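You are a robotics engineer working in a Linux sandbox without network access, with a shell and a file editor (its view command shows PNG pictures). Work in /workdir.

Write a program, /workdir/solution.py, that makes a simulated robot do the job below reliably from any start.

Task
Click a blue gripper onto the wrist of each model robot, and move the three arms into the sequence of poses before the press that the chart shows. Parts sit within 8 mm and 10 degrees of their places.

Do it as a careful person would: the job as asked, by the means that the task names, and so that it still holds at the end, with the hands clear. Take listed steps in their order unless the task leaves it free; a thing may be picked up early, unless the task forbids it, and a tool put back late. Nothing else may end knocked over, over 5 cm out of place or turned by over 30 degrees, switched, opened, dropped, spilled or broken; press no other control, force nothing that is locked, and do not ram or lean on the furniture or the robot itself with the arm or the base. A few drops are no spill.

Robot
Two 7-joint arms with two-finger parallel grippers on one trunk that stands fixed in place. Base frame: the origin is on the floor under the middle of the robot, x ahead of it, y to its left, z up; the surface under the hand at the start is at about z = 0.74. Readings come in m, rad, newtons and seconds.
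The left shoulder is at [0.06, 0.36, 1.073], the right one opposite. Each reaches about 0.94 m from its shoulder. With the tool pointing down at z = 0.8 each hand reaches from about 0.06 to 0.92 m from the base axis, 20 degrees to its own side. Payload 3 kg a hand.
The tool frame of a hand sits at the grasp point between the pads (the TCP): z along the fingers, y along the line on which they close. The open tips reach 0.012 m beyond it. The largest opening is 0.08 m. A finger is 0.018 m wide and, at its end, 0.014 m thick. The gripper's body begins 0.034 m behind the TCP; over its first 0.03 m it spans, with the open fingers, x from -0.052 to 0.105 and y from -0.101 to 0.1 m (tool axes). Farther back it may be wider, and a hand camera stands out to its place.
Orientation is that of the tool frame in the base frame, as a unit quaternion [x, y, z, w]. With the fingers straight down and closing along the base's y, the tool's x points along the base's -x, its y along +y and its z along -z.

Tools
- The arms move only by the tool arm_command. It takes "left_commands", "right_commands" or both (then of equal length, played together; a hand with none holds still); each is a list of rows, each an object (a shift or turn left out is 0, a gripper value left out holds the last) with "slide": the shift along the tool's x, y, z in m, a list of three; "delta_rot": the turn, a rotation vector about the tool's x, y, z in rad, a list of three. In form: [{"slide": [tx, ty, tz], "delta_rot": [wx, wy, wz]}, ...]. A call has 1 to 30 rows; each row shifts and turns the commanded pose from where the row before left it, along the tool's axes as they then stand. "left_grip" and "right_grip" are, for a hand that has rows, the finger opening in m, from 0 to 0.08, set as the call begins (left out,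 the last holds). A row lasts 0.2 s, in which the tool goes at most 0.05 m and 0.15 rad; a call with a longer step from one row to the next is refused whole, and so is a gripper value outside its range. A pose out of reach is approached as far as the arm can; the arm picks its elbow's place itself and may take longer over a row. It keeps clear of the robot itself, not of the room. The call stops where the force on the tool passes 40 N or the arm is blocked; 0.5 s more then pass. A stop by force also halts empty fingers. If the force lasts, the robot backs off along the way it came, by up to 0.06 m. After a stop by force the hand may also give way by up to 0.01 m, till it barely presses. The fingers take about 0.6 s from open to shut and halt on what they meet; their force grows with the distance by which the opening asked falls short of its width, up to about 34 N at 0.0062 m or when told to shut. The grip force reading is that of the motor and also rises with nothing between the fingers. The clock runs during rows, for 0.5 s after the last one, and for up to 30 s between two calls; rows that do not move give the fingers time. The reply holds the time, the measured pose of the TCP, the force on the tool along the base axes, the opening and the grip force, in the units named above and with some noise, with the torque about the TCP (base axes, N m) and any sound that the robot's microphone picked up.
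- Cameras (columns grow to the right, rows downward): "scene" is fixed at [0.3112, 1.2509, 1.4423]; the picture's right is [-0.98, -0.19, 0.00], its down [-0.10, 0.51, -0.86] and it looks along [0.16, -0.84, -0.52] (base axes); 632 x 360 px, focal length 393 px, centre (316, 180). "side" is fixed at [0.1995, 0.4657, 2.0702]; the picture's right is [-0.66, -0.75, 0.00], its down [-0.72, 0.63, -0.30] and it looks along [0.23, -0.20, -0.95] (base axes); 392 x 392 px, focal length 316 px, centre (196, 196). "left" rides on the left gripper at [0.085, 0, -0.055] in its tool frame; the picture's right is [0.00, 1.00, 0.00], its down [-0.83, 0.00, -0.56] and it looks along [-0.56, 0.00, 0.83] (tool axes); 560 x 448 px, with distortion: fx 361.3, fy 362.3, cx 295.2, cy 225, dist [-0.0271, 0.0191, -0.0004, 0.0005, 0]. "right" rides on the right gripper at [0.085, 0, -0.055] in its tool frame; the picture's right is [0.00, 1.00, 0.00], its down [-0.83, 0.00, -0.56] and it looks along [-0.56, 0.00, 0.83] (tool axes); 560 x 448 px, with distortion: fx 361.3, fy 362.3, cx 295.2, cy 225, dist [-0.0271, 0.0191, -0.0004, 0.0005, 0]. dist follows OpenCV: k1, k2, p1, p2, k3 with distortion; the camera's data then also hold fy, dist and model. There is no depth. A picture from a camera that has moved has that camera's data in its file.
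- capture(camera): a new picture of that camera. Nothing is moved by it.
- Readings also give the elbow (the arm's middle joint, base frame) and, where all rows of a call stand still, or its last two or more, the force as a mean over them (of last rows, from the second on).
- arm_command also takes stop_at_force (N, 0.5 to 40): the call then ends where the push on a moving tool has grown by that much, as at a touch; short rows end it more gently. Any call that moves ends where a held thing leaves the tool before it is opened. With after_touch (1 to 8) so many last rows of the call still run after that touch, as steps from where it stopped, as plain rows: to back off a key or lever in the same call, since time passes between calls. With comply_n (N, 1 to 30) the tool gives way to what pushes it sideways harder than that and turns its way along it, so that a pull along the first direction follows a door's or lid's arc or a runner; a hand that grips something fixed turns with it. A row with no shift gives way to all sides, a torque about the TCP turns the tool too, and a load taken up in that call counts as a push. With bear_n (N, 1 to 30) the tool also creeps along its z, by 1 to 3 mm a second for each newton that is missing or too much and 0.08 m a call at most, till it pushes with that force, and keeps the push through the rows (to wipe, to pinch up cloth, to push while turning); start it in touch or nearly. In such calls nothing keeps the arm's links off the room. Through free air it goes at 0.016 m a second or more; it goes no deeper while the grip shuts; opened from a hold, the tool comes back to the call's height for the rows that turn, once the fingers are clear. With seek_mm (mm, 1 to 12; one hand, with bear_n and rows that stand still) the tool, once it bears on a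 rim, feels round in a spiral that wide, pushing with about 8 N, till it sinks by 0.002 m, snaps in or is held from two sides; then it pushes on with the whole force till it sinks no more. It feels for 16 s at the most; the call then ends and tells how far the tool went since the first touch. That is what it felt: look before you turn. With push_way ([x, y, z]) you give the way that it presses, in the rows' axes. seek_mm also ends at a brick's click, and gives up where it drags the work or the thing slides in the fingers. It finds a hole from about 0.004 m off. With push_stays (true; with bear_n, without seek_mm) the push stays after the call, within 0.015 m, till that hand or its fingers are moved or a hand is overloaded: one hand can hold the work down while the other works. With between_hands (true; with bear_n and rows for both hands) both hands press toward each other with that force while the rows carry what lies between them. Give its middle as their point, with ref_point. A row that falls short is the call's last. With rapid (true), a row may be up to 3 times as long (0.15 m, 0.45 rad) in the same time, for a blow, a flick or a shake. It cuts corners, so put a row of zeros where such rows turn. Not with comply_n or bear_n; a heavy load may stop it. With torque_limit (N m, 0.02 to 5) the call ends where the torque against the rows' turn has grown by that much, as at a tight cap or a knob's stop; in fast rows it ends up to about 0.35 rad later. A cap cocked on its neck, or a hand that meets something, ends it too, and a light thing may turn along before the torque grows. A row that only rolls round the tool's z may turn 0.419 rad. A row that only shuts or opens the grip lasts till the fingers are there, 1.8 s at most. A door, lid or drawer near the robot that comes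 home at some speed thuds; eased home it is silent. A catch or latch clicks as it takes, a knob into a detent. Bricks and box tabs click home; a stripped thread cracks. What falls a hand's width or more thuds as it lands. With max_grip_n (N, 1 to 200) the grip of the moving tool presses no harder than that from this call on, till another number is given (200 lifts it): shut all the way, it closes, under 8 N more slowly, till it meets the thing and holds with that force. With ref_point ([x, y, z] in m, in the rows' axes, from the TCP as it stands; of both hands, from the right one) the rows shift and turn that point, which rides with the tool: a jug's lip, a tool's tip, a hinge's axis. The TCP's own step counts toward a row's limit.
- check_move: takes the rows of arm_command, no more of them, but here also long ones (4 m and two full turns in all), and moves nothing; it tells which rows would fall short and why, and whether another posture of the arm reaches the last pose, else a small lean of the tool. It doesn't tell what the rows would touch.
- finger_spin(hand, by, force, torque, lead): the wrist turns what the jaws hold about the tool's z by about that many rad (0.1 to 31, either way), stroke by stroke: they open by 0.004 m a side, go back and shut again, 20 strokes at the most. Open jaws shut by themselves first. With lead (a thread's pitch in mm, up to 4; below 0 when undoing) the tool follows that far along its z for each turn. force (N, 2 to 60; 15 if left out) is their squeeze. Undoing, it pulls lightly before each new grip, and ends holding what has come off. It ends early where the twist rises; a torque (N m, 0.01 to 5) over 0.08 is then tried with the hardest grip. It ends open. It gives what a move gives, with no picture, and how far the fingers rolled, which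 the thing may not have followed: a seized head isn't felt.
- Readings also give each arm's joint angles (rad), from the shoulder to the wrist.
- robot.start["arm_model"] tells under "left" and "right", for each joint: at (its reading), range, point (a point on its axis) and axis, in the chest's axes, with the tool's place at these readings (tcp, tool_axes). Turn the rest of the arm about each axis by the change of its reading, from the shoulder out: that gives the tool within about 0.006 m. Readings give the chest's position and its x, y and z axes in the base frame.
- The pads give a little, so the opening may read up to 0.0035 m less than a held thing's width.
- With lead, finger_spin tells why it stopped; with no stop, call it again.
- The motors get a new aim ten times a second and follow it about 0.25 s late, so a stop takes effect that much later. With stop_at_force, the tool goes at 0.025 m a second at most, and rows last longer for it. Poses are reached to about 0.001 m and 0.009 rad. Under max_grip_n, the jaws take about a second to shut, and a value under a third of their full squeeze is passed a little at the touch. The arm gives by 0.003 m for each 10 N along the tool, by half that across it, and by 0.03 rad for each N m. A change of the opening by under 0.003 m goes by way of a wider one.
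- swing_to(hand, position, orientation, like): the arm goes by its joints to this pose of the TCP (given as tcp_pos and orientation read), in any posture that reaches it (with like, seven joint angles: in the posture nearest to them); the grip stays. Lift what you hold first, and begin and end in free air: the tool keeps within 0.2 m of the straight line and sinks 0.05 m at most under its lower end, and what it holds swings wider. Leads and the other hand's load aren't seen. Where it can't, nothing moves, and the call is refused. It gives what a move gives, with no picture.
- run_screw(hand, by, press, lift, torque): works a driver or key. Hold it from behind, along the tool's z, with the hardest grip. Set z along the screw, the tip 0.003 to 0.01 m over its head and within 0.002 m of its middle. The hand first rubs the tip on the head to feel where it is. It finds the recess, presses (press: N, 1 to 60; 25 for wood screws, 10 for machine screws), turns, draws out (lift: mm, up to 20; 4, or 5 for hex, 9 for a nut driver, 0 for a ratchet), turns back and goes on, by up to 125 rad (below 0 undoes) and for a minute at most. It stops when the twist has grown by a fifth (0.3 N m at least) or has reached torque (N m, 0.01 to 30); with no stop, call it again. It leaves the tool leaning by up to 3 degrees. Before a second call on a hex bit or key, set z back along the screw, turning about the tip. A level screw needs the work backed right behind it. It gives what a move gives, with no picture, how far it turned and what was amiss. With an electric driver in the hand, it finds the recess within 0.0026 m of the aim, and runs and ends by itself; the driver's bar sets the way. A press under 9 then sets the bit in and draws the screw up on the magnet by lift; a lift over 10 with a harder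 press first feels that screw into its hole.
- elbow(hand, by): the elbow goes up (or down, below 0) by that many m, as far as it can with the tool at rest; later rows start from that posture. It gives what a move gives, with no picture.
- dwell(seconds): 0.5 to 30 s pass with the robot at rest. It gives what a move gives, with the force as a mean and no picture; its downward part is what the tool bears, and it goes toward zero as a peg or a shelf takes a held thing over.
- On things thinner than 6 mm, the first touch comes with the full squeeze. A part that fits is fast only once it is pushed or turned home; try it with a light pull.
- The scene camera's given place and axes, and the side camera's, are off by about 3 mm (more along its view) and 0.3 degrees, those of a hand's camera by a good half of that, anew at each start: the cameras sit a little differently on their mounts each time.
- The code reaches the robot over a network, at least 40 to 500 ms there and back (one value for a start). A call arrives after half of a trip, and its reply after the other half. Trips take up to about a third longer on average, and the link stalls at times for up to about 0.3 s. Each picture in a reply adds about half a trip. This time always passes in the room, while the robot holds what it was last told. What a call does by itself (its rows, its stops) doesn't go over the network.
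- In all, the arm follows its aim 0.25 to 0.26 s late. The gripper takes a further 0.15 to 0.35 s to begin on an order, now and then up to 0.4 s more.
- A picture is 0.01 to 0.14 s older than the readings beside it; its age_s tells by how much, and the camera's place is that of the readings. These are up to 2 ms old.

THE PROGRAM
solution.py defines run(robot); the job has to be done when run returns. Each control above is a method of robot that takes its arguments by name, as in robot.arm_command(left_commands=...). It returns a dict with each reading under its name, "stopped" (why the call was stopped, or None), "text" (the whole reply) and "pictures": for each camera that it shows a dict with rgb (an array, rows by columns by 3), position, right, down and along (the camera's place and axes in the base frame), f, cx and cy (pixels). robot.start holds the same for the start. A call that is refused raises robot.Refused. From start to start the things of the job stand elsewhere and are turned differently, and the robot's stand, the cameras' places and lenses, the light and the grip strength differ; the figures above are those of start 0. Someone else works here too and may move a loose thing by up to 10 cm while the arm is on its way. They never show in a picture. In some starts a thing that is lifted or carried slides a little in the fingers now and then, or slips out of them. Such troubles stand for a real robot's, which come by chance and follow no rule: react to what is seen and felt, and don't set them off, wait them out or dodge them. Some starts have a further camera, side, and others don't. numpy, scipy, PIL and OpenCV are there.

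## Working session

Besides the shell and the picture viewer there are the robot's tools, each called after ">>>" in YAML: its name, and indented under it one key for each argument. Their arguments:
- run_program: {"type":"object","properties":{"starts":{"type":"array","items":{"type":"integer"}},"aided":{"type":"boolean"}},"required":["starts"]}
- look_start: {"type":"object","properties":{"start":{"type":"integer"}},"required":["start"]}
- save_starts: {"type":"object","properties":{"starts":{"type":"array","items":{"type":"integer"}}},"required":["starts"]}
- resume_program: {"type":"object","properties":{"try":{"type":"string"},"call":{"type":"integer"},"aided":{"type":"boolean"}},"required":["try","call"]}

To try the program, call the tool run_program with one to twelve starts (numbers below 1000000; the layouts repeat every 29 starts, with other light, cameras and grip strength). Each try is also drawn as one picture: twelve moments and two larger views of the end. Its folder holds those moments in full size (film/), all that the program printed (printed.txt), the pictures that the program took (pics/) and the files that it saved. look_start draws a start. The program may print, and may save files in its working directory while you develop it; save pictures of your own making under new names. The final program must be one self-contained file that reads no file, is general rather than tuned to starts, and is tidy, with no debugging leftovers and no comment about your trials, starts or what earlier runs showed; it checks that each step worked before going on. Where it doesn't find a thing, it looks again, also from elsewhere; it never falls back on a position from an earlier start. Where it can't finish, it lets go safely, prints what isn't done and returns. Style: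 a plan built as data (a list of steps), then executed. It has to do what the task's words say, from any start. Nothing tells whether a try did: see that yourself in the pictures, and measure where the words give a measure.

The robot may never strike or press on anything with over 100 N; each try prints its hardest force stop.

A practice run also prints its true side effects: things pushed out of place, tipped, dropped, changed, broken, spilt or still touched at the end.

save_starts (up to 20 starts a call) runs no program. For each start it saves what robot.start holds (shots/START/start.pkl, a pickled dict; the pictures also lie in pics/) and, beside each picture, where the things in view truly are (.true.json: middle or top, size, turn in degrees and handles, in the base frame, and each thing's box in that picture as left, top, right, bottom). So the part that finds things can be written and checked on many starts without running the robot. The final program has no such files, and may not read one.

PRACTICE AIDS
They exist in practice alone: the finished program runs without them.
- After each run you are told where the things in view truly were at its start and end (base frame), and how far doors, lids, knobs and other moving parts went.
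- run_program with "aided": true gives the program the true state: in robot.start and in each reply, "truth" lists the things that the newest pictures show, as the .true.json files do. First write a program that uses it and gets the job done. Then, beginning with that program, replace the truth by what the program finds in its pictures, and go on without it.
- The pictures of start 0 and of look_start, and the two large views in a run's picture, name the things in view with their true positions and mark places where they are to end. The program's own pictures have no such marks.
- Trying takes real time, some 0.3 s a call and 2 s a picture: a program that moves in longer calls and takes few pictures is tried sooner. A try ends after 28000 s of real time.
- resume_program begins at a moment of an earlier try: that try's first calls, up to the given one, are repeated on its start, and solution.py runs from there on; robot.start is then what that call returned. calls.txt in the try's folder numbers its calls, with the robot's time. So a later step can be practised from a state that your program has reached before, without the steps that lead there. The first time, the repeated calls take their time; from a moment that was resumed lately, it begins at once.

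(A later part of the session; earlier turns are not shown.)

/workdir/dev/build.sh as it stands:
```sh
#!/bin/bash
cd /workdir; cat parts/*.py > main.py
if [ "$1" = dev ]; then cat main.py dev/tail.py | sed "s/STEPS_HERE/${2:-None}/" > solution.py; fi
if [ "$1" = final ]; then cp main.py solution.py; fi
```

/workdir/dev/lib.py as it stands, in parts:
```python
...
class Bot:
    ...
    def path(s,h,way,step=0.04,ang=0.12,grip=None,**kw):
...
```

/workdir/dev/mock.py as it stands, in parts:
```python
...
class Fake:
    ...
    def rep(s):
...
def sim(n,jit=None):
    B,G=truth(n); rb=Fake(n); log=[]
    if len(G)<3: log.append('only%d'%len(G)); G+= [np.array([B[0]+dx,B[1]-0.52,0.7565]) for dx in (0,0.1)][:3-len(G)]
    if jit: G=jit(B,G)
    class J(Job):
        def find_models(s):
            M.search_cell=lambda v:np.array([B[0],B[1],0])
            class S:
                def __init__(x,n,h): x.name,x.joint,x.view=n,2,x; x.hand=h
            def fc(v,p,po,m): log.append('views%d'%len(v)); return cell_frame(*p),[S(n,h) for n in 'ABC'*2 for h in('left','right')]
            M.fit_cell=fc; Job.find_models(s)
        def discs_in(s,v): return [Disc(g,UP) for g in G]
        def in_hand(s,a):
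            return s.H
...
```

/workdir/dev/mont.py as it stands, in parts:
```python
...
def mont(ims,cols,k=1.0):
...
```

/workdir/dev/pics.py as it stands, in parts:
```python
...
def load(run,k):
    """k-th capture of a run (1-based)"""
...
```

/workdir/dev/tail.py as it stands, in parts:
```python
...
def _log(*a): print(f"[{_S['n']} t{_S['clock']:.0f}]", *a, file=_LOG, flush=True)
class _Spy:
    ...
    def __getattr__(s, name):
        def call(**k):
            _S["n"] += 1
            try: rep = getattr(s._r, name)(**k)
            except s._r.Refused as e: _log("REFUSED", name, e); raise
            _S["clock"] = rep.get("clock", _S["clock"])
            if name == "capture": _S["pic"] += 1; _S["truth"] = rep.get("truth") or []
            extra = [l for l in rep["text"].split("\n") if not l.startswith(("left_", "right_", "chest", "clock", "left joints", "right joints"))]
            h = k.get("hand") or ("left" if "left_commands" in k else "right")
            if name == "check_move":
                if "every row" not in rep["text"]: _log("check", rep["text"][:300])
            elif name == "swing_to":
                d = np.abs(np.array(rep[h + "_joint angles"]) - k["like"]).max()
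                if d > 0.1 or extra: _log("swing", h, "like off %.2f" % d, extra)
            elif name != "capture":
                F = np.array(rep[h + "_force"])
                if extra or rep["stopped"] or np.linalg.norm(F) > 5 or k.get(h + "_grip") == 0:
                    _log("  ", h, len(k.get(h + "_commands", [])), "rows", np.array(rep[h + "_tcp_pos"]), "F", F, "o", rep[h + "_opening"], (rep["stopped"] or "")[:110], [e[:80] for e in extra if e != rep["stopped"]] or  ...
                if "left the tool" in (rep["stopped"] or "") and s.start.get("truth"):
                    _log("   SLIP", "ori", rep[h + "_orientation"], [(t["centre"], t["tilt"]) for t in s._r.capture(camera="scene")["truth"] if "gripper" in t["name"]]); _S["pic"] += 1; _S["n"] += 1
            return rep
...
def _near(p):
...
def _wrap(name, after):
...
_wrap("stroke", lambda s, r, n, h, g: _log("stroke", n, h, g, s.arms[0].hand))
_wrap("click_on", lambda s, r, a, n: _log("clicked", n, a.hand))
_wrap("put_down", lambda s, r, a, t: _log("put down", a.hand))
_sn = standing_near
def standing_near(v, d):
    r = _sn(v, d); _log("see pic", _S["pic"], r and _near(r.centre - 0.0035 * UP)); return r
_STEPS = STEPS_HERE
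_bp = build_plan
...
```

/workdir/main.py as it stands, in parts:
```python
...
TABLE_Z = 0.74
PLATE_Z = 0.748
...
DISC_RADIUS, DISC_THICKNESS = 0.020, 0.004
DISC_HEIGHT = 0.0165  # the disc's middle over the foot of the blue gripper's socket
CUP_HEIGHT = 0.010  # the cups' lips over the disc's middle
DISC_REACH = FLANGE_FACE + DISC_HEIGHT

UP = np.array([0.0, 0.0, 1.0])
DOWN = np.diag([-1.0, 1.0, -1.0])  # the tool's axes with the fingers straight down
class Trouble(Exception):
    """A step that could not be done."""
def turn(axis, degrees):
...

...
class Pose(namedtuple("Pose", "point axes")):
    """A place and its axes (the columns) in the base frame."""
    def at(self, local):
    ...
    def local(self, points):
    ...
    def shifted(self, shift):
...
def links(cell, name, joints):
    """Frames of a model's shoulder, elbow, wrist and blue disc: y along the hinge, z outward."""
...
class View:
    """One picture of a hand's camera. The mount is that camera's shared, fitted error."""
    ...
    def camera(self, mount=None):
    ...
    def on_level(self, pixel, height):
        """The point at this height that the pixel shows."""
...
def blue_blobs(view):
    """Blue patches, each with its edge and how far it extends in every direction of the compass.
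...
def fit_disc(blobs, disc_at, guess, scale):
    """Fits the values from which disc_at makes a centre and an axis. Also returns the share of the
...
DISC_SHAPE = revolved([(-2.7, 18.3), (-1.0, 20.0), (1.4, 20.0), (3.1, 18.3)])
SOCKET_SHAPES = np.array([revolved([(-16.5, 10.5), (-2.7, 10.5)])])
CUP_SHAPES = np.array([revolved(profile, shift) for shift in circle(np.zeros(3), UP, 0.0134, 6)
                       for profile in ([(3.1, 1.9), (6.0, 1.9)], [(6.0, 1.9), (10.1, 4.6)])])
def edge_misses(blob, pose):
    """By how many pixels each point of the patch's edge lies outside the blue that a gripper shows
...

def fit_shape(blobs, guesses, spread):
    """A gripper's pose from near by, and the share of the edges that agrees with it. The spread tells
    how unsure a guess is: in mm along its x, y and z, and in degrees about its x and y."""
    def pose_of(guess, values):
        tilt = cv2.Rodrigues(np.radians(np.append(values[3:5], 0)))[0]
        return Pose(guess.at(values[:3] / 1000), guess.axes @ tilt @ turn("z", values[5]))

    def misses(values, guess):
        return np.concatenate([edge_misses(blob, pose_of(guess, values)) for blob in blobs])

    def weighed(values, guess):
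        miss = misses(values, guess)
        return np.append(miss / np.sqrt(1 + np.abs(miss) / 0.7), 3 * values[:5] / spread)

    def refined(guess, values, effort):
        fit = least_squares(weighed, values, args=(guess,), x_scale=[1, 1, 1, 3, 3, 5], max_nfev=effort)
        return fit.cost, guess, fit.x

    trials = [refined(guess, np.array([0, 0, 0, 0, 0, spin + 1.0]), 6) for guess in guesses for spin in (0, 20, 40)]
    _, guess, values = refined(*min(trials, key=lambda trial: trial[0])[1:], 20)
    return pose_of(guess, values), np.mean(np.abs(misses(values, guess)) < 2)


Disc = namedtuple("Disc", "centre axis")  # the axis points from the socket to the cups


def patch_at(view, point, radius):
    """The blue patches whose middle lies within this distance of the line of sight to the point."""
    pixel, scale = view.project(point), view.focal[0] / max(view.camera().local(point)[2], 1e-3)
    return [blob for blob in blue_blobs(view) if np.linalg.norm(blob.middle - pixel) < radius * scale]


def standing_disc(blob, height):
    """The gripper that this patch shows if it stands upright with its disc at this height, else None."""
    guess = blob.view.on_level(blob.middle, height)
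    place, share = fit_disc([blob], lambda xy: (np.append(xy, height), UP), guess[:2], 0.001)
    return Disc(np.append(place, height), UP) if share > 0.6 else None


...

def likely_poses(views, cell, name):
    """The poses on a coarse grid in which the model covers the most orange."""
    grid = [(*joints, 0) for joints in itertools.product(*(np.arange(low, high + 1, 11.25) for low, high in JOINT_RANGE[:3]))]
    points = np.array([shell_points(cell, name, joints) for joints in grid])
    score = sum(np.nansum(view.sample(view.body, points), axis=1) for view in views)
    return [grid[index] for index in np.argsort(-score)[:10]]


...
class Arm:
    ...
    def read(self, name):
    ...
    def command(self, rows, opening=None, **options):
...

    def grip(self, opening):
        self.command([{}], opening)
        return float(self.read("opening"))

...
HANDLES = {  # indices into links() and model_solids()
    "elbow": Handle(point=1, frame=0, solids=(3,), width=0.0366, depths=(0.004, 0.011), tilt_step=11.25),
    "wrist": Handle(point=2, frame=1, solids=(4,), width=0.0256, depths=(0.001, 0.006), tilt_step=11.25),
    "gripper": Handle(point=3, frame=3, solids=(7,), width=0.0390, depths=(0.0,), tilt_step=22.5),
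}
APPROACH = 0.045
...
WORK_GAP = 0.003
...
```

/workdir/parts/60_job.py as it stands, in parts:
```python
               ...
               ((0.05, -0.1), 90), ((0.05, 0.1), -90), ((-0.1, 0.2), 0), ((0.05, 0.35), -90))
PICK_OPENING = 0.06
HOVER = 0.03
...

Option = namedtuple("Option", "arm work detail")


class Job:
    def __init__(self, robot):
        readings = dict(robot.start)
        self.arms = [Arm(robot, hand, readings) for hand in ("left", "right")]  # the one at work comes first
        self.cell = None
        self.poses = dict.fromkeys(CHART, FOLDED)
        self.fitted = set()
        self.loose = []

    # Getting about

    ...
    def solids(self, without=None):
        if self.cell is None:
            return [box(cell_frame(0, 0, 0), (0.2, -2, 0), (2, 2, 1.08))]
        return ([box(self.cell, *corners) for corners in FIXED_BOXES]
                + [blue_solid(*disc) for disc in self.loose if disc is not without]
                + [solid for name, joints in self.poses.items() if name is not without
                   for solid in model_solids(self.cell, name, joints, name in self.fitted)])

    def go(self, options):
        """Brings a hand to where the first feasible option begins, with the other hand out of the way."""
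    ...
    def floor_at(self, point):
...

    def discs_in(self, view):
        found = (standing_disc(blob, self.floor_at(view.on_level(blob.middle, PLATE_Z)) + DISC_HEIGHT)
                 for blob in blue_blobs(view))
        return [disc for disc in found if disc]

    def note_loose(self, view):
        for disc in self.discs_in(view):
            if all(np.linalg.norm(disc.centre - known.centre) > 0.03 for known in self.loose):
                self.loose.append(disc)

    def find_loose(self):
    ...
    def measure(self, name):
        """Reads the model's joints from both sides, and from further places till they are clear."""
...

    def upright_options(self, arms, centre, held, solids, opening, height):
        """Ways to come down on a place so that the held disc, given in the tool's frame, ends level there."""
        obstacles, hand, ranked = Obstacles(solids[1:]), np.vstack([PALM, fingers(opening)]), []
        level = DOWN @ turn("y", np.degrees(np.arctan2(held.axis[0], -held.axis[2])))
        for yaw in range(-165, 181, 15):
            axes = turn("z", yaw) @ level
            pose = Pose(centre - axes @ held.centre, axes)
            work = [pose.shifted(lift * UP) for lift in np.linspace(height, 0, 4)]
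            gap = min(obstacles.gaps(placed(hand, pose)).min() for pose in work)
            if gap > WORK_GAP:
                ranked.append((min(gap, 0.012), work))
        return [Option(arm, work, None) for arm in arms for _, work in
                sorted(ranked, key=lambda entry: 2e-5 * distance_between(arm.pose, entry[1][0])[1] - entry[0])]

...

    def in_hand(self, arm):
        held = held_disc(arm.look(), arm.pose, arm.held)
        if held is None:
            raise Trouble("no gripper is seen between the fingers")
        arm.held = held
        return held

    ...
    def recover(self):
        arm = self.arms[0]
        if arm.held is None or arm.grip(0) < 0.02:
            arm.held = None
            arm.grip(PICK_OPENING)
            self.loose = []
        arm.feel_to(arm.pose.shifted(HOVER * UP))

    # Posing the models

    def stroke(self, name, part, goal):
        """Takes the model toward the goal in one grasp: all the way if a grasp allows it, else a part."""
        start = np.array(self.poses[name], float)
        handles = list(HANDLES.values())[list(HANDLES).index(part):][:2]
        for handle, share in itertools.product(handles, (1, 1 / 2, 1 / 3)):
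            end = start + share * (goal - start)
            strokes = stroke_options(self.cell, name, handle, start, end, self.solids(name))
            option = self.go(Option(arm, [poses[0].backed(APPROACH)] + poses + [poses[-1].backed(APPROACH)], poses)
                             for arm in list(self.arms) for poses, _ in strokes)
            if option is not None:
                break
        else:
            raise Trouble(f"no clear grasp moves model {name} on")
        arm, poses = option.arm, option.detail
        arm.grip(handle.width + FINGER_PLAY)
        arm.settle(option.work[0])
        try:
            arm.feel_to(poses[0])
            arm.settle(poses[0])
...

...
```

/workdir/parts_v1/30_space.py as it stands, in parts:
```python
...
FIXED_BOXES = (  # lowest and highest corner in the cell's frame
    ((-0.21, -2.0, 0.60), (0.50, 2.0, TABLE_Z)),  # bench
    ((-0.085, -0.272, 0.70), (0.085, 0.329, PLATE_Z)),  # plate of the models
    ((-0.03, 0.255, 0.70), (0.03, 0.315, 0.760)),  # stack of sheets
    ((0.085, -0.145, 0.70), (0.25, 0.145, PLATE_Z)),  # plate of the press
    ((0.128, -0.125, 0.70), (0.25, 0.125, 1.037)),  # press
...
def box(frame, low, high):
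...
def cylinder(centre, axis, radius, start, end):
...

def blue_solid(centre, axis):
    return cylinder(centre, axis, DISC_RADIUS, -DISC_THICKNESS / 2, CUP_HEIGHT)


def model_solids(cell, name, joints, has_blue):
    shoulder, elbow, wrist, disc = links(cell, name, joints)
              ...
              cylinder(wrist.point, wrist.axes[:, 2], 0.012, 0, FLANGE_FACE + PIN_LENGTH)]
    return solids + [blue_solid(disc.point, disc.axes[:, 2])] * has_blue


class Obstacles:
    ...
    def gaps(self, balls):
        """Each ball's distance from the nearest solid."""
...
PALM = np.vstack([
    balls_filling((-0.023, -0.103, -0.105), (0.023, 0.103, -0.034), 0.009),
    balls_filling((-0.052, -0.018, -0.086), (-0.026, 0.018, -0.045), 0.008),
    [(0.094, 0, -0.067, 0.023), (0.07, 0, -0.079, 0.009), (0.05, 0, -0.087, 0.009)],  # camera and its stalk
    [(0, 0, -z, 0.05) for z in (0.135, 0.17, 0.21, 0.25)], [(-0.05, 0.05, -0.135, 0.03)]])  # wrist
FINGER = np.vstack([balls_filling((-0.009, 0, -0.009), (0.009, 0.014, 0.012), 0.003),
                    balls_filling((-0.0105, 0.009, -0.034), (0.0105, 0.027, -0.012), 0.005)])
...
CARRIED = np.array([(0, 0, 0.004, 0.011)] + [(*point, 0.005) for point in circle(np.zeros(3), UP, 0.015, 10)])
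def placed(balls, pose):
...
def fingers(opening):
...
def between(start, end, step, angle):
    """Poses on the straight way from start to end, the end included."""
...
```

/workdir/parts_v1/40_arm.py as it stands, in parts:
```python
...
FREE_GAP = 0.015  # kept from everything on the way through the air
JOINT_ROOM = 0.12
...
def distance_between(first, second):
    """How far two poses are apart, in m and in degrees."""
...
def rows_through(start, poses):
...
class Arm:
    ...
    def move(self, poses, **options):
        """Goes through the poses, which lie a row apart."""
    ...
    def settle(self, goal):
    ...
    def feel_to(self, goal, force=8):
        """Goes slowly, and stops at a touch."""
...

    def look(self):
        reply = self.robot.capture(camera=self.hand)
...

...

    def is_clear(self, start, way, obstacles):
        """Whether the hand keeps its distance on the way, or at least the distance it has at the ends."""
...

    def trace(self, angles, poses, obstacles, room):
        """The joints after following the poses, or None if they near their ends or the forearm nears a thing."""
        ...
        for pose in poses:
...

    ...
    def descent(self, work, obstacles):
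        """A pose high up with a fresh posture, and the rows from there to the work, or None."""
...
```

```bash
cd /workdir; python3 - <<'E'
def sub(p, pairs):
    s=open(p).read()
    for a,b in pairs:
        if isinstance(a,tuple):
            i,j=s.index(a[0]),(s.index(a[1]) if a[1] else len(s)); s=s[:i]+b+s[j:]
        else:
            assert a in s,(p,a); s=s.replace(a,b)
    open(p,'w').write(s)
sub('parts/10_head.py',[("DISC_REACH =","SIDE_TILT = 55  # degrees, of a gripper that lies on its rim and socket\nDISC_REACH =")])
sub('parts/25_disc.py',[(('def fit_shape',None),'''def fit_shape(blob, guesses, axes, spread):
    """A gripper's pose from near by, and the share of the edge that agrees with it. The spread tells
    how unsure a guess is: in mm along these axes and in degrees about them."""
    def pose_of(guess, values):
        tilt = cv2.Rodrigues(axes @ np.radians(values[3:6]))[0]
        return Pose(guess.point + axes @ values[:3] / 1000, tilt @ guess.axes @ turn("z", values[6]))

    def weighed(values, guess):
        miss = edge_misses(blob, pose_of(guess, values))
        return np.append(miss / np.sqrt(1 + np.abs(miss) / 0.7), 3 * values[:6] / spread)

    def refined(guess, values, effort):
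        fit = least_squares(weighed, values, args=(guess,), x_scale=[1, 1, 1, 3, 3, 3, 5], max_nfev=effort)
        return fit.cost, guess, fit.x

    trials = [(0, guess, np.append(np.zeros(6), spin)) for guess in guesses for spin in (5, 25, 45)]
    for count, effort in ((len(trials), 5), (3, 20)):
        trials = sorted((refined(*trial[1:], effort) for trial in trials[:count]), key=lambda trial: trial[0])
    pose = pose_of(*trials[0][1:])
    return pose, np.mean(np.abs(edge_misses(blob, pose)) < 2)


''')])
sub('parts/27_find.py',[(('Disc = namedtuple','def patch_at'),'''class Disc(namedtuple("Disc", "centre axis")):
    """A blue gripper. The axis points from the socket to the cups."""

    @property
    def tilt(self):
        return np.degrees(np.arccos(np.clip(self.axis[2], -1, 1)))


def lean_of(direction):
    """By how many degrees a direction in the tool's frame leans from behind the hand toward its camera."""
    return np.degrees(np.arctan2(direction[0], -direction[2]))


def rest_height(tilt):
    """The height of the disc's middle over what the gripper touches at this tilt."""
    points = np.vstack([DISC_SHAPE, *SOCKET_SHAPES, *CUP_SHAPES])
    return -(points @ turn("y", tilt)[2]).min()


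'''),(('def standing_disc','def likely_poses'),'''def resting_disc(blob, floor):
    """The gripper that this patch shows from afar, level or on its side, else None."""
    for tilt, headings in ((0, [0]), (SIDE_TILT, range(0, 360, 60))):
        def disc_at(values):
            return Disc(np.append(values[:2], height), turn("z", values[2]) @ turn("y", tilt) @ UP)

        height = floor + rest_height(tilt)
        place = blob.view.on_level(blob.middle, height)[:2]
        values, share = max((fit_disc([blob], disc_at, [*place, heading], np.array([0.001, 0.001, 5]))
                             for heading in headings), key=lambda fit: fit[1])
        if share > 0.6:
            return disc_at(values)
    return None


def resting_near(view, centre, floor):
    """How the gripper near this place rests (upright, upside down or on its side), or None if it is gone."""
    blobs = patch_at(view, centre, 0.02)
    if not blobs:
        return None
    blob = max(blobs, key=lambda blob: blob.area)
    rests = [(0, 0), (180, 0)] + [(SIDE_TILT, heading) for heading in range(0, 360, 30)]
    guesses = [Pose(view.on_level(blob.middle, floor + rest_height(tilt)), turn("z", heading) @ turn("y", tilt))
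               for tilt, heading in rests]
    pose, share = fit_shape(blob, guesses, np.eye(3), (9, 9, 0.4, 2, 2, 30))
    return Disc(pose.point, pose.axes[:, 2]) if share > 0.6 else None


def held_disc(view, tool, expected):
    """The gripper between the fingers, in the tool's frame, or None."""
    blobs = patch_at(view, tool.point, 0.025)
    if not blobs:
        return None
    blob = max(blobs, key=lambda blob: blob.area)
    sight = tool.local(view.on_level(blob.middle, tool.at(expected.centre)[2]))
    guesses = [Pose(tool.at((sight + expected.centre) / 2), tool.axes @ turn("y", off - lean_of(expected.axis)) @ DOWN)
               for off in (0, -25, 25)]
    pose, share = fit_shape(blob, guesses, tool.axes, (9, 2, 9, 5, 30, 5))
    return Disc(tool.local(pose.point) * (1, 0, 1), pose.axes[:, 2] @ tool.axes) if share > 0.5 else None


''')])
sub('parts/40_arm.py',[('''    def grip(self, opening):
        self.command([{}], opening)
''','''    def grip(self, opening, force=200):
        self.command([{}], opening, max_grip_n=force)
''')])
E
cat > dev/t_rest.py <<'E'
import sys,re,time; sys.path.insert(0,'/workdir/dev')
from pics import *; from mont import mont
from main import *
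import main
np.set_printoptions(precision=2,suppress=True,linewidth=200)
def nums(s): return np.array([float(x) for x in re.findall(r'-?\d+\.?\d*(?:e-?\d+)?',s)])
run='016_start1004'; L=open(f'runs/{run}/log.txt').readline()
m={h:nums(re.search(h+r"', array\(\[([^\]]*)",L).group(1))/1000 for h in ('left','right')}
print([rest_height(t)*1000 for t in (0,55,85,180)])
fs=main.fit_shape; R={}
def spy(*a): R['r']=fs(*a); return R['r']
main.fit_shape=spy
for k in list(range(19,28))+list(range(32,41)):
    p=load(run,k); v=View(p,p['hand'],m[p['hand']]); t=time.time()
    D=[(b,resting_disc(b,0.74)) for b in blue_blobs(v)]
    print(k,len(D),[(d.centre[:2].round(3).tolist(),round(d.tilt),round(np.degrees(np.arctan2(d.axis[1],d.axis[0])))) for b,d in D if d],'%.1fs'%(time.time()-t))
for k,c in ((16,(0.616,-0.206)),(17,(0.616,-0.206)),(41,(0.564,-0.504)),(51,(0.564,-0.504))):
    p=load(run,k); v=View(p,p['hand'],m[p['hand']]); t=time.time(); d=resting_near(v,np.array([*c,0.7565]),0.74); print(k,d and ((d.centre-0.0035*d.axis)*1000,round(d.tilt)),R['r'][1],'%.1fs'%(time.time()-t))
cv2.imwrite('v/f.png',mont([load(run,k)['rgb'][...,::-1] for k in (32,41)],2,1))
E
dev/build.sh; OMP_NUM_THREADS=1 python3 dev/t_rest.py
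```

```text
[np.float64(16.5), np.float64(18.065107664826677), np.float64(20.011049704582568), np.float64(10.100000000000001)]
19 2 [([0.513, -0.355], 0, 0), ([0.613, -0.225], 55, -96)] 0.2s
20 2 [([0.514, -0.355], 0, 0), ([0.614, -0.225], 55, -98)] 0.2s
21 2 [([0.513, -0.355], 0, 0), ([0.613, -0.225], 55, -97)] 0.1s
22 3 [([0.514, -0.355], 0, 0)] 0.5s
23 2 [([0.613, -0.226], 55, -98), ([0.513, -0.356], 0, 0)] 0.2s
24 1 [([0.613, -0.225], 55, -93)] 0.1s
25 3 [([0.513, -0.36], 0, 0)] 0.5s
26 1 [] 0.3s
27 1 [] 0.3s
32 2 [([0.613, -0.225], 55, -94)] 0.4s
33 2 [([0.561, -0.5], 0, 0), ([0.613, -0.225], 55, -97)] 0.2s
34 2 [([0.567, -0.502], 0, 0), ([0.613, -0.225], 55, -98)] 0.1s
35 3 [] 0.5s
36 2 [([0.613, -0.226], 55, -98), ([0.564, -0.501], 0, 0)] 0.2s
37 1 [([0.613, -0.225], 55, -93)] 0.1s
38 2 [] 0.6s
39 1 [] 0.3s
40 1 [] 0.3s
16 (array([ 614.97, -205.39,  752.93]), 1) 1.0 1.1s
17 (array([ 614.4 , -205.32,  752.77]), 0) 1.0 1.0s
41 (array([ 564.86, -503.26,  753.61]), 178) 0.7311827956989247 1.1s
51 (array([ 565.  , -503.4 ,  753.62]), 178) 0.723404255319149 2.2s
```

View /workdir/v/f.png

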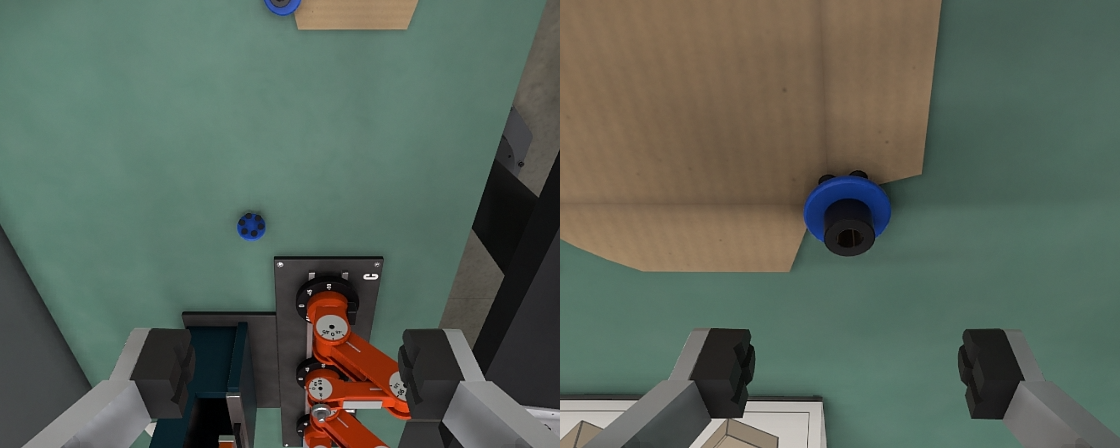

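```bash
cd /workdir; cat > dev/sub.py <<'E'
def sub(p, pairs):
    s=open(p).read()
    for a,b in pairs:
        if isinstance(a,tuple):
            i=s.index(a[0]); j=(s.index(a[1],i) if a[1] else len(s)); s=s[:i]+b+s[j:]
        else:
            assert a in s,(p,a); s=s.replace(a,b)
    open(p,'w').write(s)
E
python3 - <<'E'
import sys; sys.path.insert(0,'dev')
from sub import sub
sub('parts/27_find.py',[('''        return np.degrees(np.arccos(np.clip(self.axis[2], -1, 1)))
''','''        return np.degrees(np.arccos(np.clip(self.axis[2], -1, 1)))

    @property
    def rest(self):
        """The nearest tilt at which it stays on the bench."""
        return min((0, SIDE_TILT, 180), key=lambda tilt: abs(tilt - self.tilt))

    @property
    def heading(self):
        return np.degrees(np.arctan2(self.axis[1], self.axis[0])) if self.rest == SIDE_TILT else 0.0
''')])
sub('parts/30_space.py',[('''def blue_solid(centre, axis):
    return cylinder(centre, axis, DISC_RADIUS, -DISC_THICKNESS / 2, CUP_HEIGHT)


''',''),
("[blue_solid(disc.point, disc.axes[:, 2])] * has_blue","[cylinder(disc.point, disc.axes[:, 2], DISC_RADIUS, -DISC_THICKNESS / 2, CUP_HEIGHT)] * has_blue")])
sub('parts/40_arm.py',[('''    def look(self):''','''    def opening_now(self):
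        self.command([{}])
        return float(self.read("opening"))

    def look(self):''')])
sub('parts/60_job.py',[(('PICK_OPENING = ','Option = '),'''SPOTS = list(itertools.product((0.04, -0.02, -0.08, -0.14), (-0.36, -0.42, -0.33, -0.26, -0.2)))  # to put one down
YAWS = range(-165, 181, 15)
PICK_LEANS = {0: ((0,), (22.5, -22.5), (35, 45)),  # by how the gripper rests; the best first
              SIDE_TILT: ((35, -22.5), (45, 22.5), (0,)),
              180: ((-30,), (45,), (0,))}
PICK_OPENING = 0.06
LIGHT_GRIP, FIRM_GRIP = 6, 25
HOVER = 0.03
CENTRED = Disc(np.zeros(3), -UP)  # in the tool's frame

'''),
('''

class Job:''','''

def leaning(yaw, lean):
    """The axes of a tool that points down and leans so that its camera rises."""
    return turn("z", yaw) @ DOWN @ turn("y", lean)


def downward_options(arms, poses, solids, height):
    """Ways to come straight down into one of the poses, given with a detail each; the clearest first."""
    bench, others = Obstacles(solids[:1]), Obstacles(solids[1:])
    hand, ranked = np.vstack([PALM, fingers(PICK_OPENING)]), []
    for pose, detail in poses:
        work = [pose.shifted(lift * UP) for lift in np.linspace(height, 0, 4)]
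        gap = min(others.gaps(placed(hand, pose)).min() for pose in work)
        if min(gap, bench.gaps(placed(hand, pose)).min()) > WORK_GAP:
            ranked.append((min(gap, 0.012), work, detail))
    return [Option(arm, work, detail) for arm in arms for _, work, detail in
            sorted(ranked, key=lambda entry: 2e-5 * distance_between(arm.pose, entry[1][0])[1] - entry[0])]


class Job:'''),
("[blue_solid(*disc) for disc in self.loose if disc is not without]","[cylinder(*disc, DISC_RADIUS, -DISC_HEIGHT, CUP_HEIGHT) for disc in self.loose if disc is not without]"),
(('    def discs_in','    def note_loose'),'''    def discs_in(self, view):
        """The loose grippers that the view shows on the free part of the bench."""
        fixed = Obstacles([box(self.cell, *corners) for corners in FIXED_BOXES])
        found = (resting_disc(blob, self.floor_at(view.on_level(blob.middle, PLATE_Z))) for blob in blue_blobs(view))
        return [disc for disc in found if disc and 0 < fixed.gaps(np.append(disc.centre, 0.01)[None])[0] < 0.01]

'''),
(('    def upright_options','    # Posing the models'),'''    def taking(self, disc, yaw, lean):
        """The tool's pose that takes a resting gripper by its rim, with the fingertips clear of the bench."""
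        pose = Pose(disc.centre, leaning(disc.heading + yaw, lean))
        tips = placed(FINGER, pose)
        return pose.shifted(max(self.floor_at(disc.centre) + 0.0035 - (tips[:, 2] - tips[:, 3]).min(), 0) * UP)

    def pick_options(self, arms, disc, lean):
        yaws = YAWS if disc.rest != SIDE_TILT else [0] * (lean >= 0) + [180] * (lean <= 0)
        poses = [(self.taking(disc, yaw, lean), (disc, yaw, lean)) for yaw in yaws]
        return downward_options(arms, poses, self.solids(disc), 0.08)

    def place_options(self, arms, held, centre, tilt=0):
        """Ways to bring the held gripper, given in the tool's frame, down to a place at this tilt."""
        turned = [leaning(yaw, lean_of(held.axis) - tilt) for yaw in YAWS]
        return downward_options(arms, [(Pose(centre - axes @ held.centre, axes), None) for axes in turned],
                                self.solids(), HOVER)

    def in_reach(self, options):
        obstacles = Obstacles(self.solids())
        return any(option.arm.descent(option.work, obstacles) for option in options)

    def seat(self, name):
        return links(self.cell, name, self.poses[name])[3].point

    def look_again(self, arm, disc):
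        seen = resting_near(arm.look(), disc.centre, self.floor_at(disc.centre))
        if seen is None:
            raise Trouble("the gripper is no longer where it was seen")
        self.loose = [seen if other is disc else other for other in self.loose]
        return seen

    def approach(self, arms):
        """Brings one of these arms over a loose gripper, with a grasp that suits how it lies; or returns None."""
        for _ in range(4):
            discs = sorted(self.loose, key=lambda disc: -disc.centre[1])
            option = self.go(option for rank in range(3) for disc in discs for lean in PICK_LEANS[disc.rest][rank]
                             for option in self.pick_options(arms, disc, lean))
            if option is None:
                return None
            disc, yaw, lean = option.detail
            seen = self.look_again(option.arm, disc)
            if seen.rest == disc.rest and seen.axis @ disc.axis > 0.97 and np.linalg.norm(seen.centre - disc.centre) < 0.008:
                return option._replace(detail=(seen, yaw, lean))
        raise Trouble("it is unclear how the gripper lies")

    def pick(self, arms):
        """Lifts a loose gripper with one of these arms, and returns that arm, or None if they reach none."""
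        option = self.approach(arms)
        if option is None:
            return None
        arm, (disc, yaw, lean) = option.arm, option.detail
        arm.grip(PICK_OPENING)
        arm.feel_to(self.taking(disc, yaw, lean).shifted(HOVER * UP))
        seen = self.look_again(arm, disc)
        if seen.axis @ disc.axis < 0.97:
            raise Trouble("the gripper has rolled")
        grasp = self.taking(seen, yaw, lean)
        arm.settle(grasp.shifted(HOVER * UP))
        arm.feel_to(grasp)
        arm.settle(grasp)
        if abs(arm.grip(0, LIGHT_GRIP) - HANDLES["gripper"].width) > 0.004:
            raise Trouble("the fingers missed the gripper")
        self.loose = [other for other in self.loose if other is not seen]
        arm.held = Disc(grasp.local(seen.centre), seen.axis @ grasp.axes)
        arm.move(between(arm.pose, grasp.shifted(HOVER * UP), 0.01, 0.05))
        self.leave_edge(arm)
        return arm

    def leave_edge(self, arm):
        """Carries the gripper low toward the middle of the bench, where there is room for that."""
        inward, obstacles = -0.03 - self.cell.local(arm.pose.point)[0], Obstacles(self.solids())
        for shift in (inward, inward / 2) if inward > 0.02 else ():
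            way = between(arm.pose, arm.pose.shifted(shift * self.cell.axes[:, 0]), 0.02, 0.1)
            if (arm.is_clear(arm.pose, way, obstacles) and arm.gaps(way[-1], obstacles).min() > FREE_GAP - 0.003
                    and arm.trace(arm.read("joint angles"), way, obstacles, JOINT_ROOM) is not None):
                arm.move(way)
                return

    def in_hand(self, arm):
        """How the gripper sits in the fingers: as it is seen, or else as it was."""
        arm.held = held_disc(arm.look(), arm.pose, arm.held) or arm.held
        if arm.opening_now() < 0.01:
            raise Trouble("the gripper has left the fingers")
        return arm.held

    def hover_over(self, arm, centre):
        """Brings the held gripper level over a place. Returns the tool's pose that would put it there, or
        None if the arm can't do that with the hold that it has."""
        for _ in range(5):
            held = self.in_hand(arm)
            if abs(lean_of(held.axis)) > 60 or abs(arm.read("opening") - HANDLES["gripper"].width) > 0.004:
                return None
            miss = centre - arm.pose.at(held.centre)
            if np.linalg.norm(miss + HOVER * UP) < 0.0015 and (arm.pose.axes @ held.axis)[2] > 0.998:
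                return arm.pose.shifted(miss)
            option = self.go(self.place_options([arm], held, centre))
            if option is None:
                return None
            arm.settle(option.work[0])
        return None

    def lower(self, arm, goal):
        """Lowers the held gripper to just beyond the goal, or till it touches."""
        arm.settle(goal.shifted(0.015 * UP))
        poses = between(arm.pose, goal.shifted(-0.0025 * UP), 0.002, 0.05)
        return arm.command(rows_through(arm.pose, poses) + [{}], stop_at_force=4)

    def release(self, arm):
        arm.grip(PICK_OPENING)
        arm.held = None
        arm.feel_to(arm.pose.shifted(APPROACH * UP))

    def put_down(self, arm, takers):
        """Leaves the held gripper as upright as the hold allows on a free spot that one of these arms reaches."""
        held, things = self.in_hand(arm), Obstacles(self.solids()[1:])
        spots = [Disc(self.cell.at([x, y, TABLE_Z + DISC_HEIGHT]), UP) for x, y in SPOTS]
        spots = [spot for spot in spots if things.gaps(np.append(spot.centre, 0.045)[None])[0] > 0
                 and self.in_reach(self.pick_options(takers, spot, 0))]
        tilts = np.copysign((0, SIDE_TILT, 85, 180), lean_of(held.axis))
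        option = self.go(option for tilt in tilts if -50 < lean_of(held.axis) - tilt < 72
                         for lift in (0, 0.007, 0.014, 0.028) for spot in spots for option in self.place_options(
                             [arm], held, spot.centre + (rest_height(tilt) + lift - DISC_HEIGHT) * UP, tilt))
        if option is None:
            raise Trouble("there is no free spot on the bench")
        self.lower(arm, option.work[-1])
        self.release(arm)

    def click_on(self, arm, name):
        """Presses the held gripper onto the model's pin. Returns False if this hold won't do for that."""
        goal = self.hover_over(arm, self.seat(name))
        if goal is None:
            return False
        heard = self.lower(arm, goal)["text"]
        if "snap" not in heard:
            heard = arm.command([{}], max_grip_n=FIRM_GRIP)["text"]
            heard += arm.command([{}] * 3, bear_n=14, seek_mm=4, push_way=(-UP @ arm.pose.axes).tolist())["text"]
        if "snap" not in heard:
            raise Trouble("the gripper did not click home")
        self.fitted.add(name)
        self.release(arm)
        return True

    def fetch(self, takers):
        """An arm with a gripper in its hand, if possible one of these."""
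        self.find_loose()
        arm = self.pick(takers) or self.pick([arm for arm in self.arms if arm not in takers])
        if arm is None:
            raise Trouble("no loose gripper can be reached")
        return arm

    def fit_gripper(self, name):
        takers = [arm for arm in self.arms if self.in_reach(self.place_options([arm], CENTRED, self.seat(name)))]
        for _ in range(12):
            try:
                arm = next((arm for arm in self.arms if arm.held), None) or self.fetch(takers)
                if self.click_on(arm, name):
                    break
                self.put_down(arm, takers)
            except Trouble as trouble:
                print(f"Gripper for {name}: {trouble}.")
                self.recover()
        else:
            raise Trouble("the gripper could not be fitted")
        self.measure(name)

    def recover(self):
        arm = self.arms[0]
        if arm.held is None or arm.opening_now() < 0.01:
            arm.held, self.loose = None, []
            arm.grip(PICK_OPENING)
        arm.feel_to(arm.pose.shifted(HOVER * UP))

''')])
sub('parts/40_arm.py',[(('    def is_clear','    def trace'),'''    def gaps(self, pose, obstacles):
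        hand = np.vstack([PALM, fingers(self.read("opening"))] + [CARRIED] * bool(self.held))
        return obstacles.gaps(placed(hand, pose))

    def is_clear(self, start, way, obstacles):
        """Whether the hand keeps its distance on the way, or at least the distance it has at the ends."""
        needed = np.minimum(np.minimum(self.gaps(start, obstacles), self.gaps(way[-1], obstacles)) - 0.003, FREE_GAP)
        return all(np.all(self.gaps(pose, obstacles) >= needed) for pose in way[:-1])

''')])
sub('dev/tail.py',[(('_sn = standing_near','_STEPS ='),'''_wrap("look_again", lambda s, r, a, d: _log("see pic", _S["pic"], "tilt %.0f head %.0f" % (r.tilt, r.heading), _near(r.centre - 0.0035 * r.axis)))
_hd = held_disc
def held_disc(*a):
    r = _hd(*a)
    if r is None: _log("held fit NONE pic", _S["pic"])
    return r
'''),('_log("clicked", n, a.hand)','_log("clicked" if r else "CANNOT click", n, a.hand)'),
('_log("put down", a.hand)','_log("put down", a.hand, "lean %.0f" % lean_of(a.pose.axes[2]))'),
('''if name == "capture": _S["pic"] += 1; _S["truth"] = rep.get("truth") or []''','''if name == "capture": _S["pic"] += 1; _S["truth"] = rep.get("truth") or []
            if "seek_mm" in k: _log("SEEK", rep["stopped"], [l for l in rep["text"].split("\\n") if not l.startswith(("left_", "right_", "chest", "clock"))])''')])
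sub('dev/mock.py',[(('        def in_hand','        def stroke'),'''        def in_hand(s,a): return a.held
        def discs_in(s,v): return list(G)
        def look_again(s,a,d): return d
        def pick(s,arms):
            rb.width=0.038; n0=list(s.loose); a=Job.pick(s,arms)
            if a:
                g=[x for x in n0 if not any(x is y for y in s.loose)][0]; G[:]=[x for x in G if x is not g]
                t=lean_of(a.held.axis)
                if abs(t)>1 or g.rest: log.append('%srest%d t%d'%(a.hand[0],g.rest,t))
            return a
        def put_down(s,a,t):
            h=a.held; Job.put_down(s,a,t); d=Disc(a.pose.at(h.centre),a.pose.axes@h.axis); log.append('down%d@%.0f'%(d.tilt,(d.centre[2]-APPROACH-0.74-rest_height(d.tilt))*1000))
            r=0 if d.tilt<25 else 55 if d.tilt<100 else 180
            G.append(Disc(np.append(d.centre[:2],0.74+rest_height(r)),turn('z',np.degrees(np.arctan2(d.axis[1],d.axis[0]))+np.random.uniform(-40,40))@turn('y',r)@UP))
        def click_on(s,a,n):
            rb.top=0; r=Job.click_on(s,a,n)
            if r: log.append(n+a.hand[0]+'^%.2f'%rb.top)
            return r
'''),("        def discs_in(s,v): return [Disc(g,UP) for g in G]\n",""),
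("    if jit: G=jit(B,G)\n","""    G=[Disc(g,UP) for g in G]; np.random.seed(n+int(os.environ.get('SEED',0))); r=int(os.environ.get('REST',0))
    if r: i=np.random.randint(3); G[i]=Disc(np.append(G[i].centre[:2],0.74+rest_height(r)),turn('z',np.random.uniform(0,360))@turn('y',r)@UP)
""")])
E
dev/build.sh dev 4; export OMP_NUM_THREADS=1 STEPS=4; (REST=55 timeout 560 python3 dev/mock.py > v/m55.txt 2>&1 &) ; REST=180 timeout 560 python3 dev/mock.py > v/m180.txt 2>&1; cut -c1-150 v/m55.txt | sed 's/views8//; s/rows[0-9]* calls[0-9]*//'; echo;  cut -c1-190 v/m180.txt | sed 's/views8//; s/rows[0-9]* calls[0-9]*//'
```

```text
0 B[0.45, 0.215] ok  Al^1.11 Bl^1.02 lrest55 t-20 Cl^1.02  sw8 cpu2 room0.15
1 B[0.45, 0.465] FAIL click a blue gripper onto model C: the gripper could not be fitted  Al^1.11 lrest0 t22 Bl^1.11  sw7 cpu3 ro
2 B[0.5, 0.165] ok  Al^1.18 Br^1.02 rrest55 t-55 Cr^1.02  sw5 cpu7 room0.08
3 B[0.6, 0.215] ok  lrest55 t32 Al^1.02 lrest0 t22 Bl^1.02 Cr^1.02  sw9 cpu14 room0.11
4 B[0.6, 0.115] ok  Al^1.02 Br^1.02 rrest55 t-20 Cr^1.02  sw6 cpu2 room0.04
5 B[0.55, 0.215] ok  Al^1.02 rrest55 t-20 Br^1.02 Cr^1.02  sw5 cpu3 room0.16
6 B[0.5, 0.165] ok  lrest55 t-20 Al^1.02 Br^1.11 Cr^1.02  sw4 cpu2 room0.32
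7 B[0.5, 0.215] ok  lrest55 t-20 Al^1.18 Bl^1.02 Cr^1.02  sw7 cpu2 room0.37
8 B[0.55, 0.215] FAIL click a blue gripper onto model C: the gripper could not be fitted  Al^1.02 Bl^1.02  sw5 cpu3 room0.28
9 B[0.55, 0.165] ok  Al^1.02 Br^1.02 rrest55 t-20 Cr^1.02  sw4 cpu2 room0.10
10 B[0.55, 0.165] ok  Al^1.02 lrest0 t22 Bl^1.02 rrest55 t-55 Cr^1.02  sw5 cpu3 room0.13
11 B[0.6, 0.215] ok  lrest55 t-20 Al^1.02 down0@-2 Bl^1.02 Cr^1.02  sw5 cpu13 room0.11
12 B[0.45, 0.315] ok  Al^1.11 Bl^1.02 lrest55 t-20 Cl^1.02  sw6 cpu3 room0.18
13 B[0.55, 0.165] ok  lrest55 t-20 Al^1.02 Br^1.02 Cl^1.18  sw7 cpu3 room0.10
14 B[0.45, 0.165] ok  lrest55 t-20 Al^1.02 Br^1.02 Cl^1.02  sw6 cpu3 room0.12
15 B[0.45, 0.215] ok  Al^1.11 lrest55 t-20 Bl^1.02 Cr^1.02  sw5 cpu7 room0.14
16 B[0.55, 0.215] ok  Al^1.02 Bl^1.02 lrest55 t55 Cl^1.02  sw7 cpu3 room0.15
17 B[0.55, 0.265] ok  Al^1.02 Bl^1.02 lrest55 t-19 Cl^1.02  sw8 cpu3 room0.14
18 B[0.5, 0.115] ok  lrest55 t32 Al^1.02 Br^1.02 Cr^1.02  sw5 cpu10 room0.21
19 B[0.45, 0.165] FAIL click a blue gripper onto model C: the gripper could not be fitted  Al^1.11 Bl^1.02  sw7 cpu69 room0.16
20 B[0.5, 0.115] FAIL click a blue gripper onto model C: the gripper could not be fitted  Al^1.02 rrest0 t22 Br^1.18  sw7 cpu11 r
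21 B[0.5, 0.215] ok  lrest55 t-20 Al^1.02 Br^1.02 Cl^1.02  sw5 cpu3 room0.44
22 B[0.5, 0.265] ok  lrest55 t32 Al^1.11 Bl^1.02 Cl^1.02  sw6 cpu3 room0.19
23 B[0.55, 0.215] FAIL click a blue gripper onto model C: the gripper could not be fitted  Al^1.02 Bl^1.02  sw5 cpu4 room0.15
24 B[0.45, 0.115] ok  Al^1.18 Br^1.02 rrest55 t-54 Cr^1.02  sw6 cpu3 room0.06
25 B[0.5, 0.315] ok  lrest55 t-20 Al^1.02 Bl^1.02 rrest0 t22 Cr^1.02  sw7 cpu5 room0.21
26 B[0.45, 0.265] ok  Al^1.11 rrest55 t-20 Br^1.18 lrest0 t22 Cl^1.02  sw8 cpu3 room0.22
27 B[0.45, 0.215] ok  Al^1.11 Br^1.02 lrest55 t-20 Cl^1.18  sw5 cpu2 room0.12
28 B[0.45, 0.115] ok  rrest55 t-20 Ar^1.11 Bl^1.02 Cr^1.02  sw8 cpu6 room0.34
Gripper for C: no loose gripper can be reached.
Gripper for C: no loose gripper can be reached.
Gripper for C: no loose gripper can be reached.
Gripper for C: no loose gripper can be reached.
Gripper for C: no loose gripper can be reached.
Gripper for C: no loose gripper can be reached.
Gripper for C: no loose gripper can be reached.
Gripper for C: no loose gripper can be reached.
Gripper for C: no loose gripper can be reached.
Gripper for C: no loose gripper can be reached.
Gripper for C: no loose gripper can be reached.
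Gripper for C: no loose gripper can be reached.
Gripper for C: no loose gripper can be reached.
Gripper for C: no loose gripper can be reached.
Gripper for C: no loose gripper can be reached.
Gripper for C: no loose gripper can be reached.
Gripper for C: no loose gripper can be reached.
Gripper for C: no loose gripper can be reached.
Gripper for C: no loose gripper can be reached.
Gripper for C: no loose gripper can be reached.
Gripper for C: no loose gripper can be reached.
Gripper for C: no loose gripper can be reached.
Gripper for C: no loose gripper can be reached.
Gripper for C: no loose gripper can be reached.

0 B[0.45, 0.215] ok  Al^1.11 Bl^1.02 lrest180 t150 down85@12 rrest55 t-32 Cr^1.02  sw8 cpu6 room0.15
1 B[0.45, 0.465] ok  lrest180 t150 down85@12 lrest55 t-20 Al^1.02 Bl^1.02 lrest0 t22 Cl^1.02  sw12 cpu18 room0.15
2 B[0.5, 0.165] ok  lrest180 t150 down85@12 Al^1.02 Br^1.02 lrest55 t55 Cl^1.02  sw9 cpu8 room0.06
3 B[0.6, 0.215] ok  lrest180 t150 down84@12 lrest0 t22 Al^1.02 lrest0 t22 Bl^1.02 rrest55 t32 Cr^1.02  sw12 cpu23 room0.11
4 B[0.6, 0.115] ok  Al^1.02 Br^1.02 rrest180 t150 down85@12 rrest55 t-32 Cr^1.02  sw6 cpu15 room0.04
5 B[0.55, 0.215] ok  lrest180 t150 down85@12 lrest55 t32 Al^1.02 Br^1.02 Cl^1.02  sw8 cpu6 room0.20
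6 B[0.5, 0.165] ok  lrest180 t150 down85@12 lrest55 t-54 Al^1.02 Br^1.11 Cr^1.02  sw8 cpu11 room0.13
7 B[0.5, 0.215] ok  lrest180 t150 down85@12 lrest55 t-20 Al^1.02 Bl^1.02 Cr^1.02  sw8 cpu5 room0.12
8 B[0.55, 0.215] FAIL click a blue gripper onto model C: the gripper could not be fitted  Al^1.02 Bl^1.02  sw5 cpu87 room0.28
9 B[0.55, 0.165] ok  Al^1.02 Br^1.02 lrest180 t150 down85@12 rrest55 t-20 Cr^1.02  sw9 cpu9 room0.10
10 B[0.55, 0.165] ok  lrest180 t150 down85@12 Al^1.02 rrest55 t-20 Br^1.02 lrest0 t22 Cl^1.02  sw9 cpu6 room0.19
11 B[0.6, 0.215] ok  lrest180 t150 down85@12 lrest55 t-54 Al^1.02 down0@-2 Bl^1.02 Cr^1.02  sw9 cpu25 room0.11
12 B[0.45, 0.315] ok  Al^1.11 Bl^1.02 lrest180 t150 down84@12 rrest55 t-20 Cr^1.02  sw9 cpu7 room0.11
13 B[0.55, 0.165] ok  lrest180 t150 down85@12 Al^1.18 Br^1.02 rrest55 t-32 Cr^1.02  sw10 cpu7 room0.10
14 B[0.45, 0.165] ok  lrest180 t150 down85@12 Al^1.02 Br^1.02 rrest55 t-32 Cr^1.02  sw8 cpu6 room0.12
15 B[0.45, 0.215] ok  Al^1.11 lrest180 t150 down85@12 lrest55 t-20 Bl^1.02 Cr^1.02  sw6 cpu10 room0.14
16 B[0.55, 0.215] ok  lrest180 t150 down84@12 lrest55 t32 Al^1.18 Bl^1.02 Cl^1.02  sw9 cpu5 room0.16
17 B[0.55, 0.265] ok  Al^1.02 Bl^1.02 lrest180 t150 down85@12 rrest55 t-20 Cr^1.02  sw10 cpu6 room0.14
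18 B[0.5, 0.115] ok  lrest180 t150 down85@12 lrest0 t22 Al^1.18 Br^1.02 rrest55 t-20 Cr^1.02  sw8 cpu26 room0.18
19 B[0.45, 0.165] ok  lrest180 t150 down85@12 Al^1.02 Bl^1.02 lrest55 t-20 Cl^1.02  sw9 cpu7 room0.09
20 B[0.5, 0.115] ok  lrest180 t150 down84@12 Al^1.02 rrest0 t22 Br^1.18 rrest55 t-32 Cr^1.02  sw10 cpu18 room0.13
21 B[0.5, 0.215] ok  lrest180 t150 down85@12 lrest55 t-20 Al^1.02 Br^1.02 Cl^1.02  sw7 cpu5 room0.15
22 B[0.5, 0.265] ok  lrest180 t150 down84@12 Al^1.02 lrest55 t-20 Bl^1.02 Cl^1.02  sw6 cpu4 room0.13
23 B[0.55, 0.215] ok  lrest180 t150 down85@12 Al^1.02 rrest55 t32 Br^1.02 Cl^1.02  sw9 cpu5 room0.04
24 B[0.45, 0.115] ok  lrest180 t150 down84@12 rrest55 t-20 Ar^1.02 Bl^1.02 Cr^1.02  sw8 cpu4 room0.22
25 B[0.5, 0.315] ok  lrest180 t150 down85@12 Al^1.02 lrest55 t-20 Bl^1.02 rrest0 t22 Cr^1.02  sw9 cpu8 room0.07
26 B[0.45, 0.265] ok  Al^1.11 lrest180 t150 down85@12 lrest55 t32 Bl^1.02 lrest0 t22 Cl^1.02  sw9 cpu7 room0.12
27 B[0.45, 0.215] ok  Al^1.11 Br^1.02 lrest180 t150 down84@12 lrest55 t55 Cl^1.02  sw8 cpu5 room0.12
28 B[0.45, 0.115] FAIL click a blue gripper onto model C: the gripper could not be fitted  lrest180 t150 down85@12 Al^1.02 Br^1.02  sw10 cpu9 room0.13
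Gripper for C: no loose gripper can be reached.
Gripper for C: no loose gripper can be reached.
Gripper for C: no loose gripper can be reached.
Gripper for C: no loose gripper can be reached.
Gripper for C: no loose gripper can be reached.
Gripper for C: no loose gripper can be reached.
Gripper for C: no loose gripper can be reached.
Gripper for C: no loose gripper can be reached.
Gripper for C: no loose gripper can be reached.
Gripper for C: no loose gripper can be reached.
Gripper for C: no loose gripper can be reached.
Gripper for C: no loose gripper can be reached.
Gripper for C: no loose gripper can be reached.
Gripper for C: no loose gripper can be reached.
Gripper for C: no loose gripper can be reached.
Gripper for C: no loose gripper can be reached.
Gripper for C: no loose gripper can be reached.
Gripper for C: no loose gripper can be reached.
Gripper for C: no loose gripper can be reached.
Gripper for C: no loose gripper can be reached.
Gripper for C: no loose gripper can be reached.
Gripper for C: no loose gripper can be reached.
Gripper for C: no loose gripper can be reached.
Gripper for C: no loose gripper can be reached.
```

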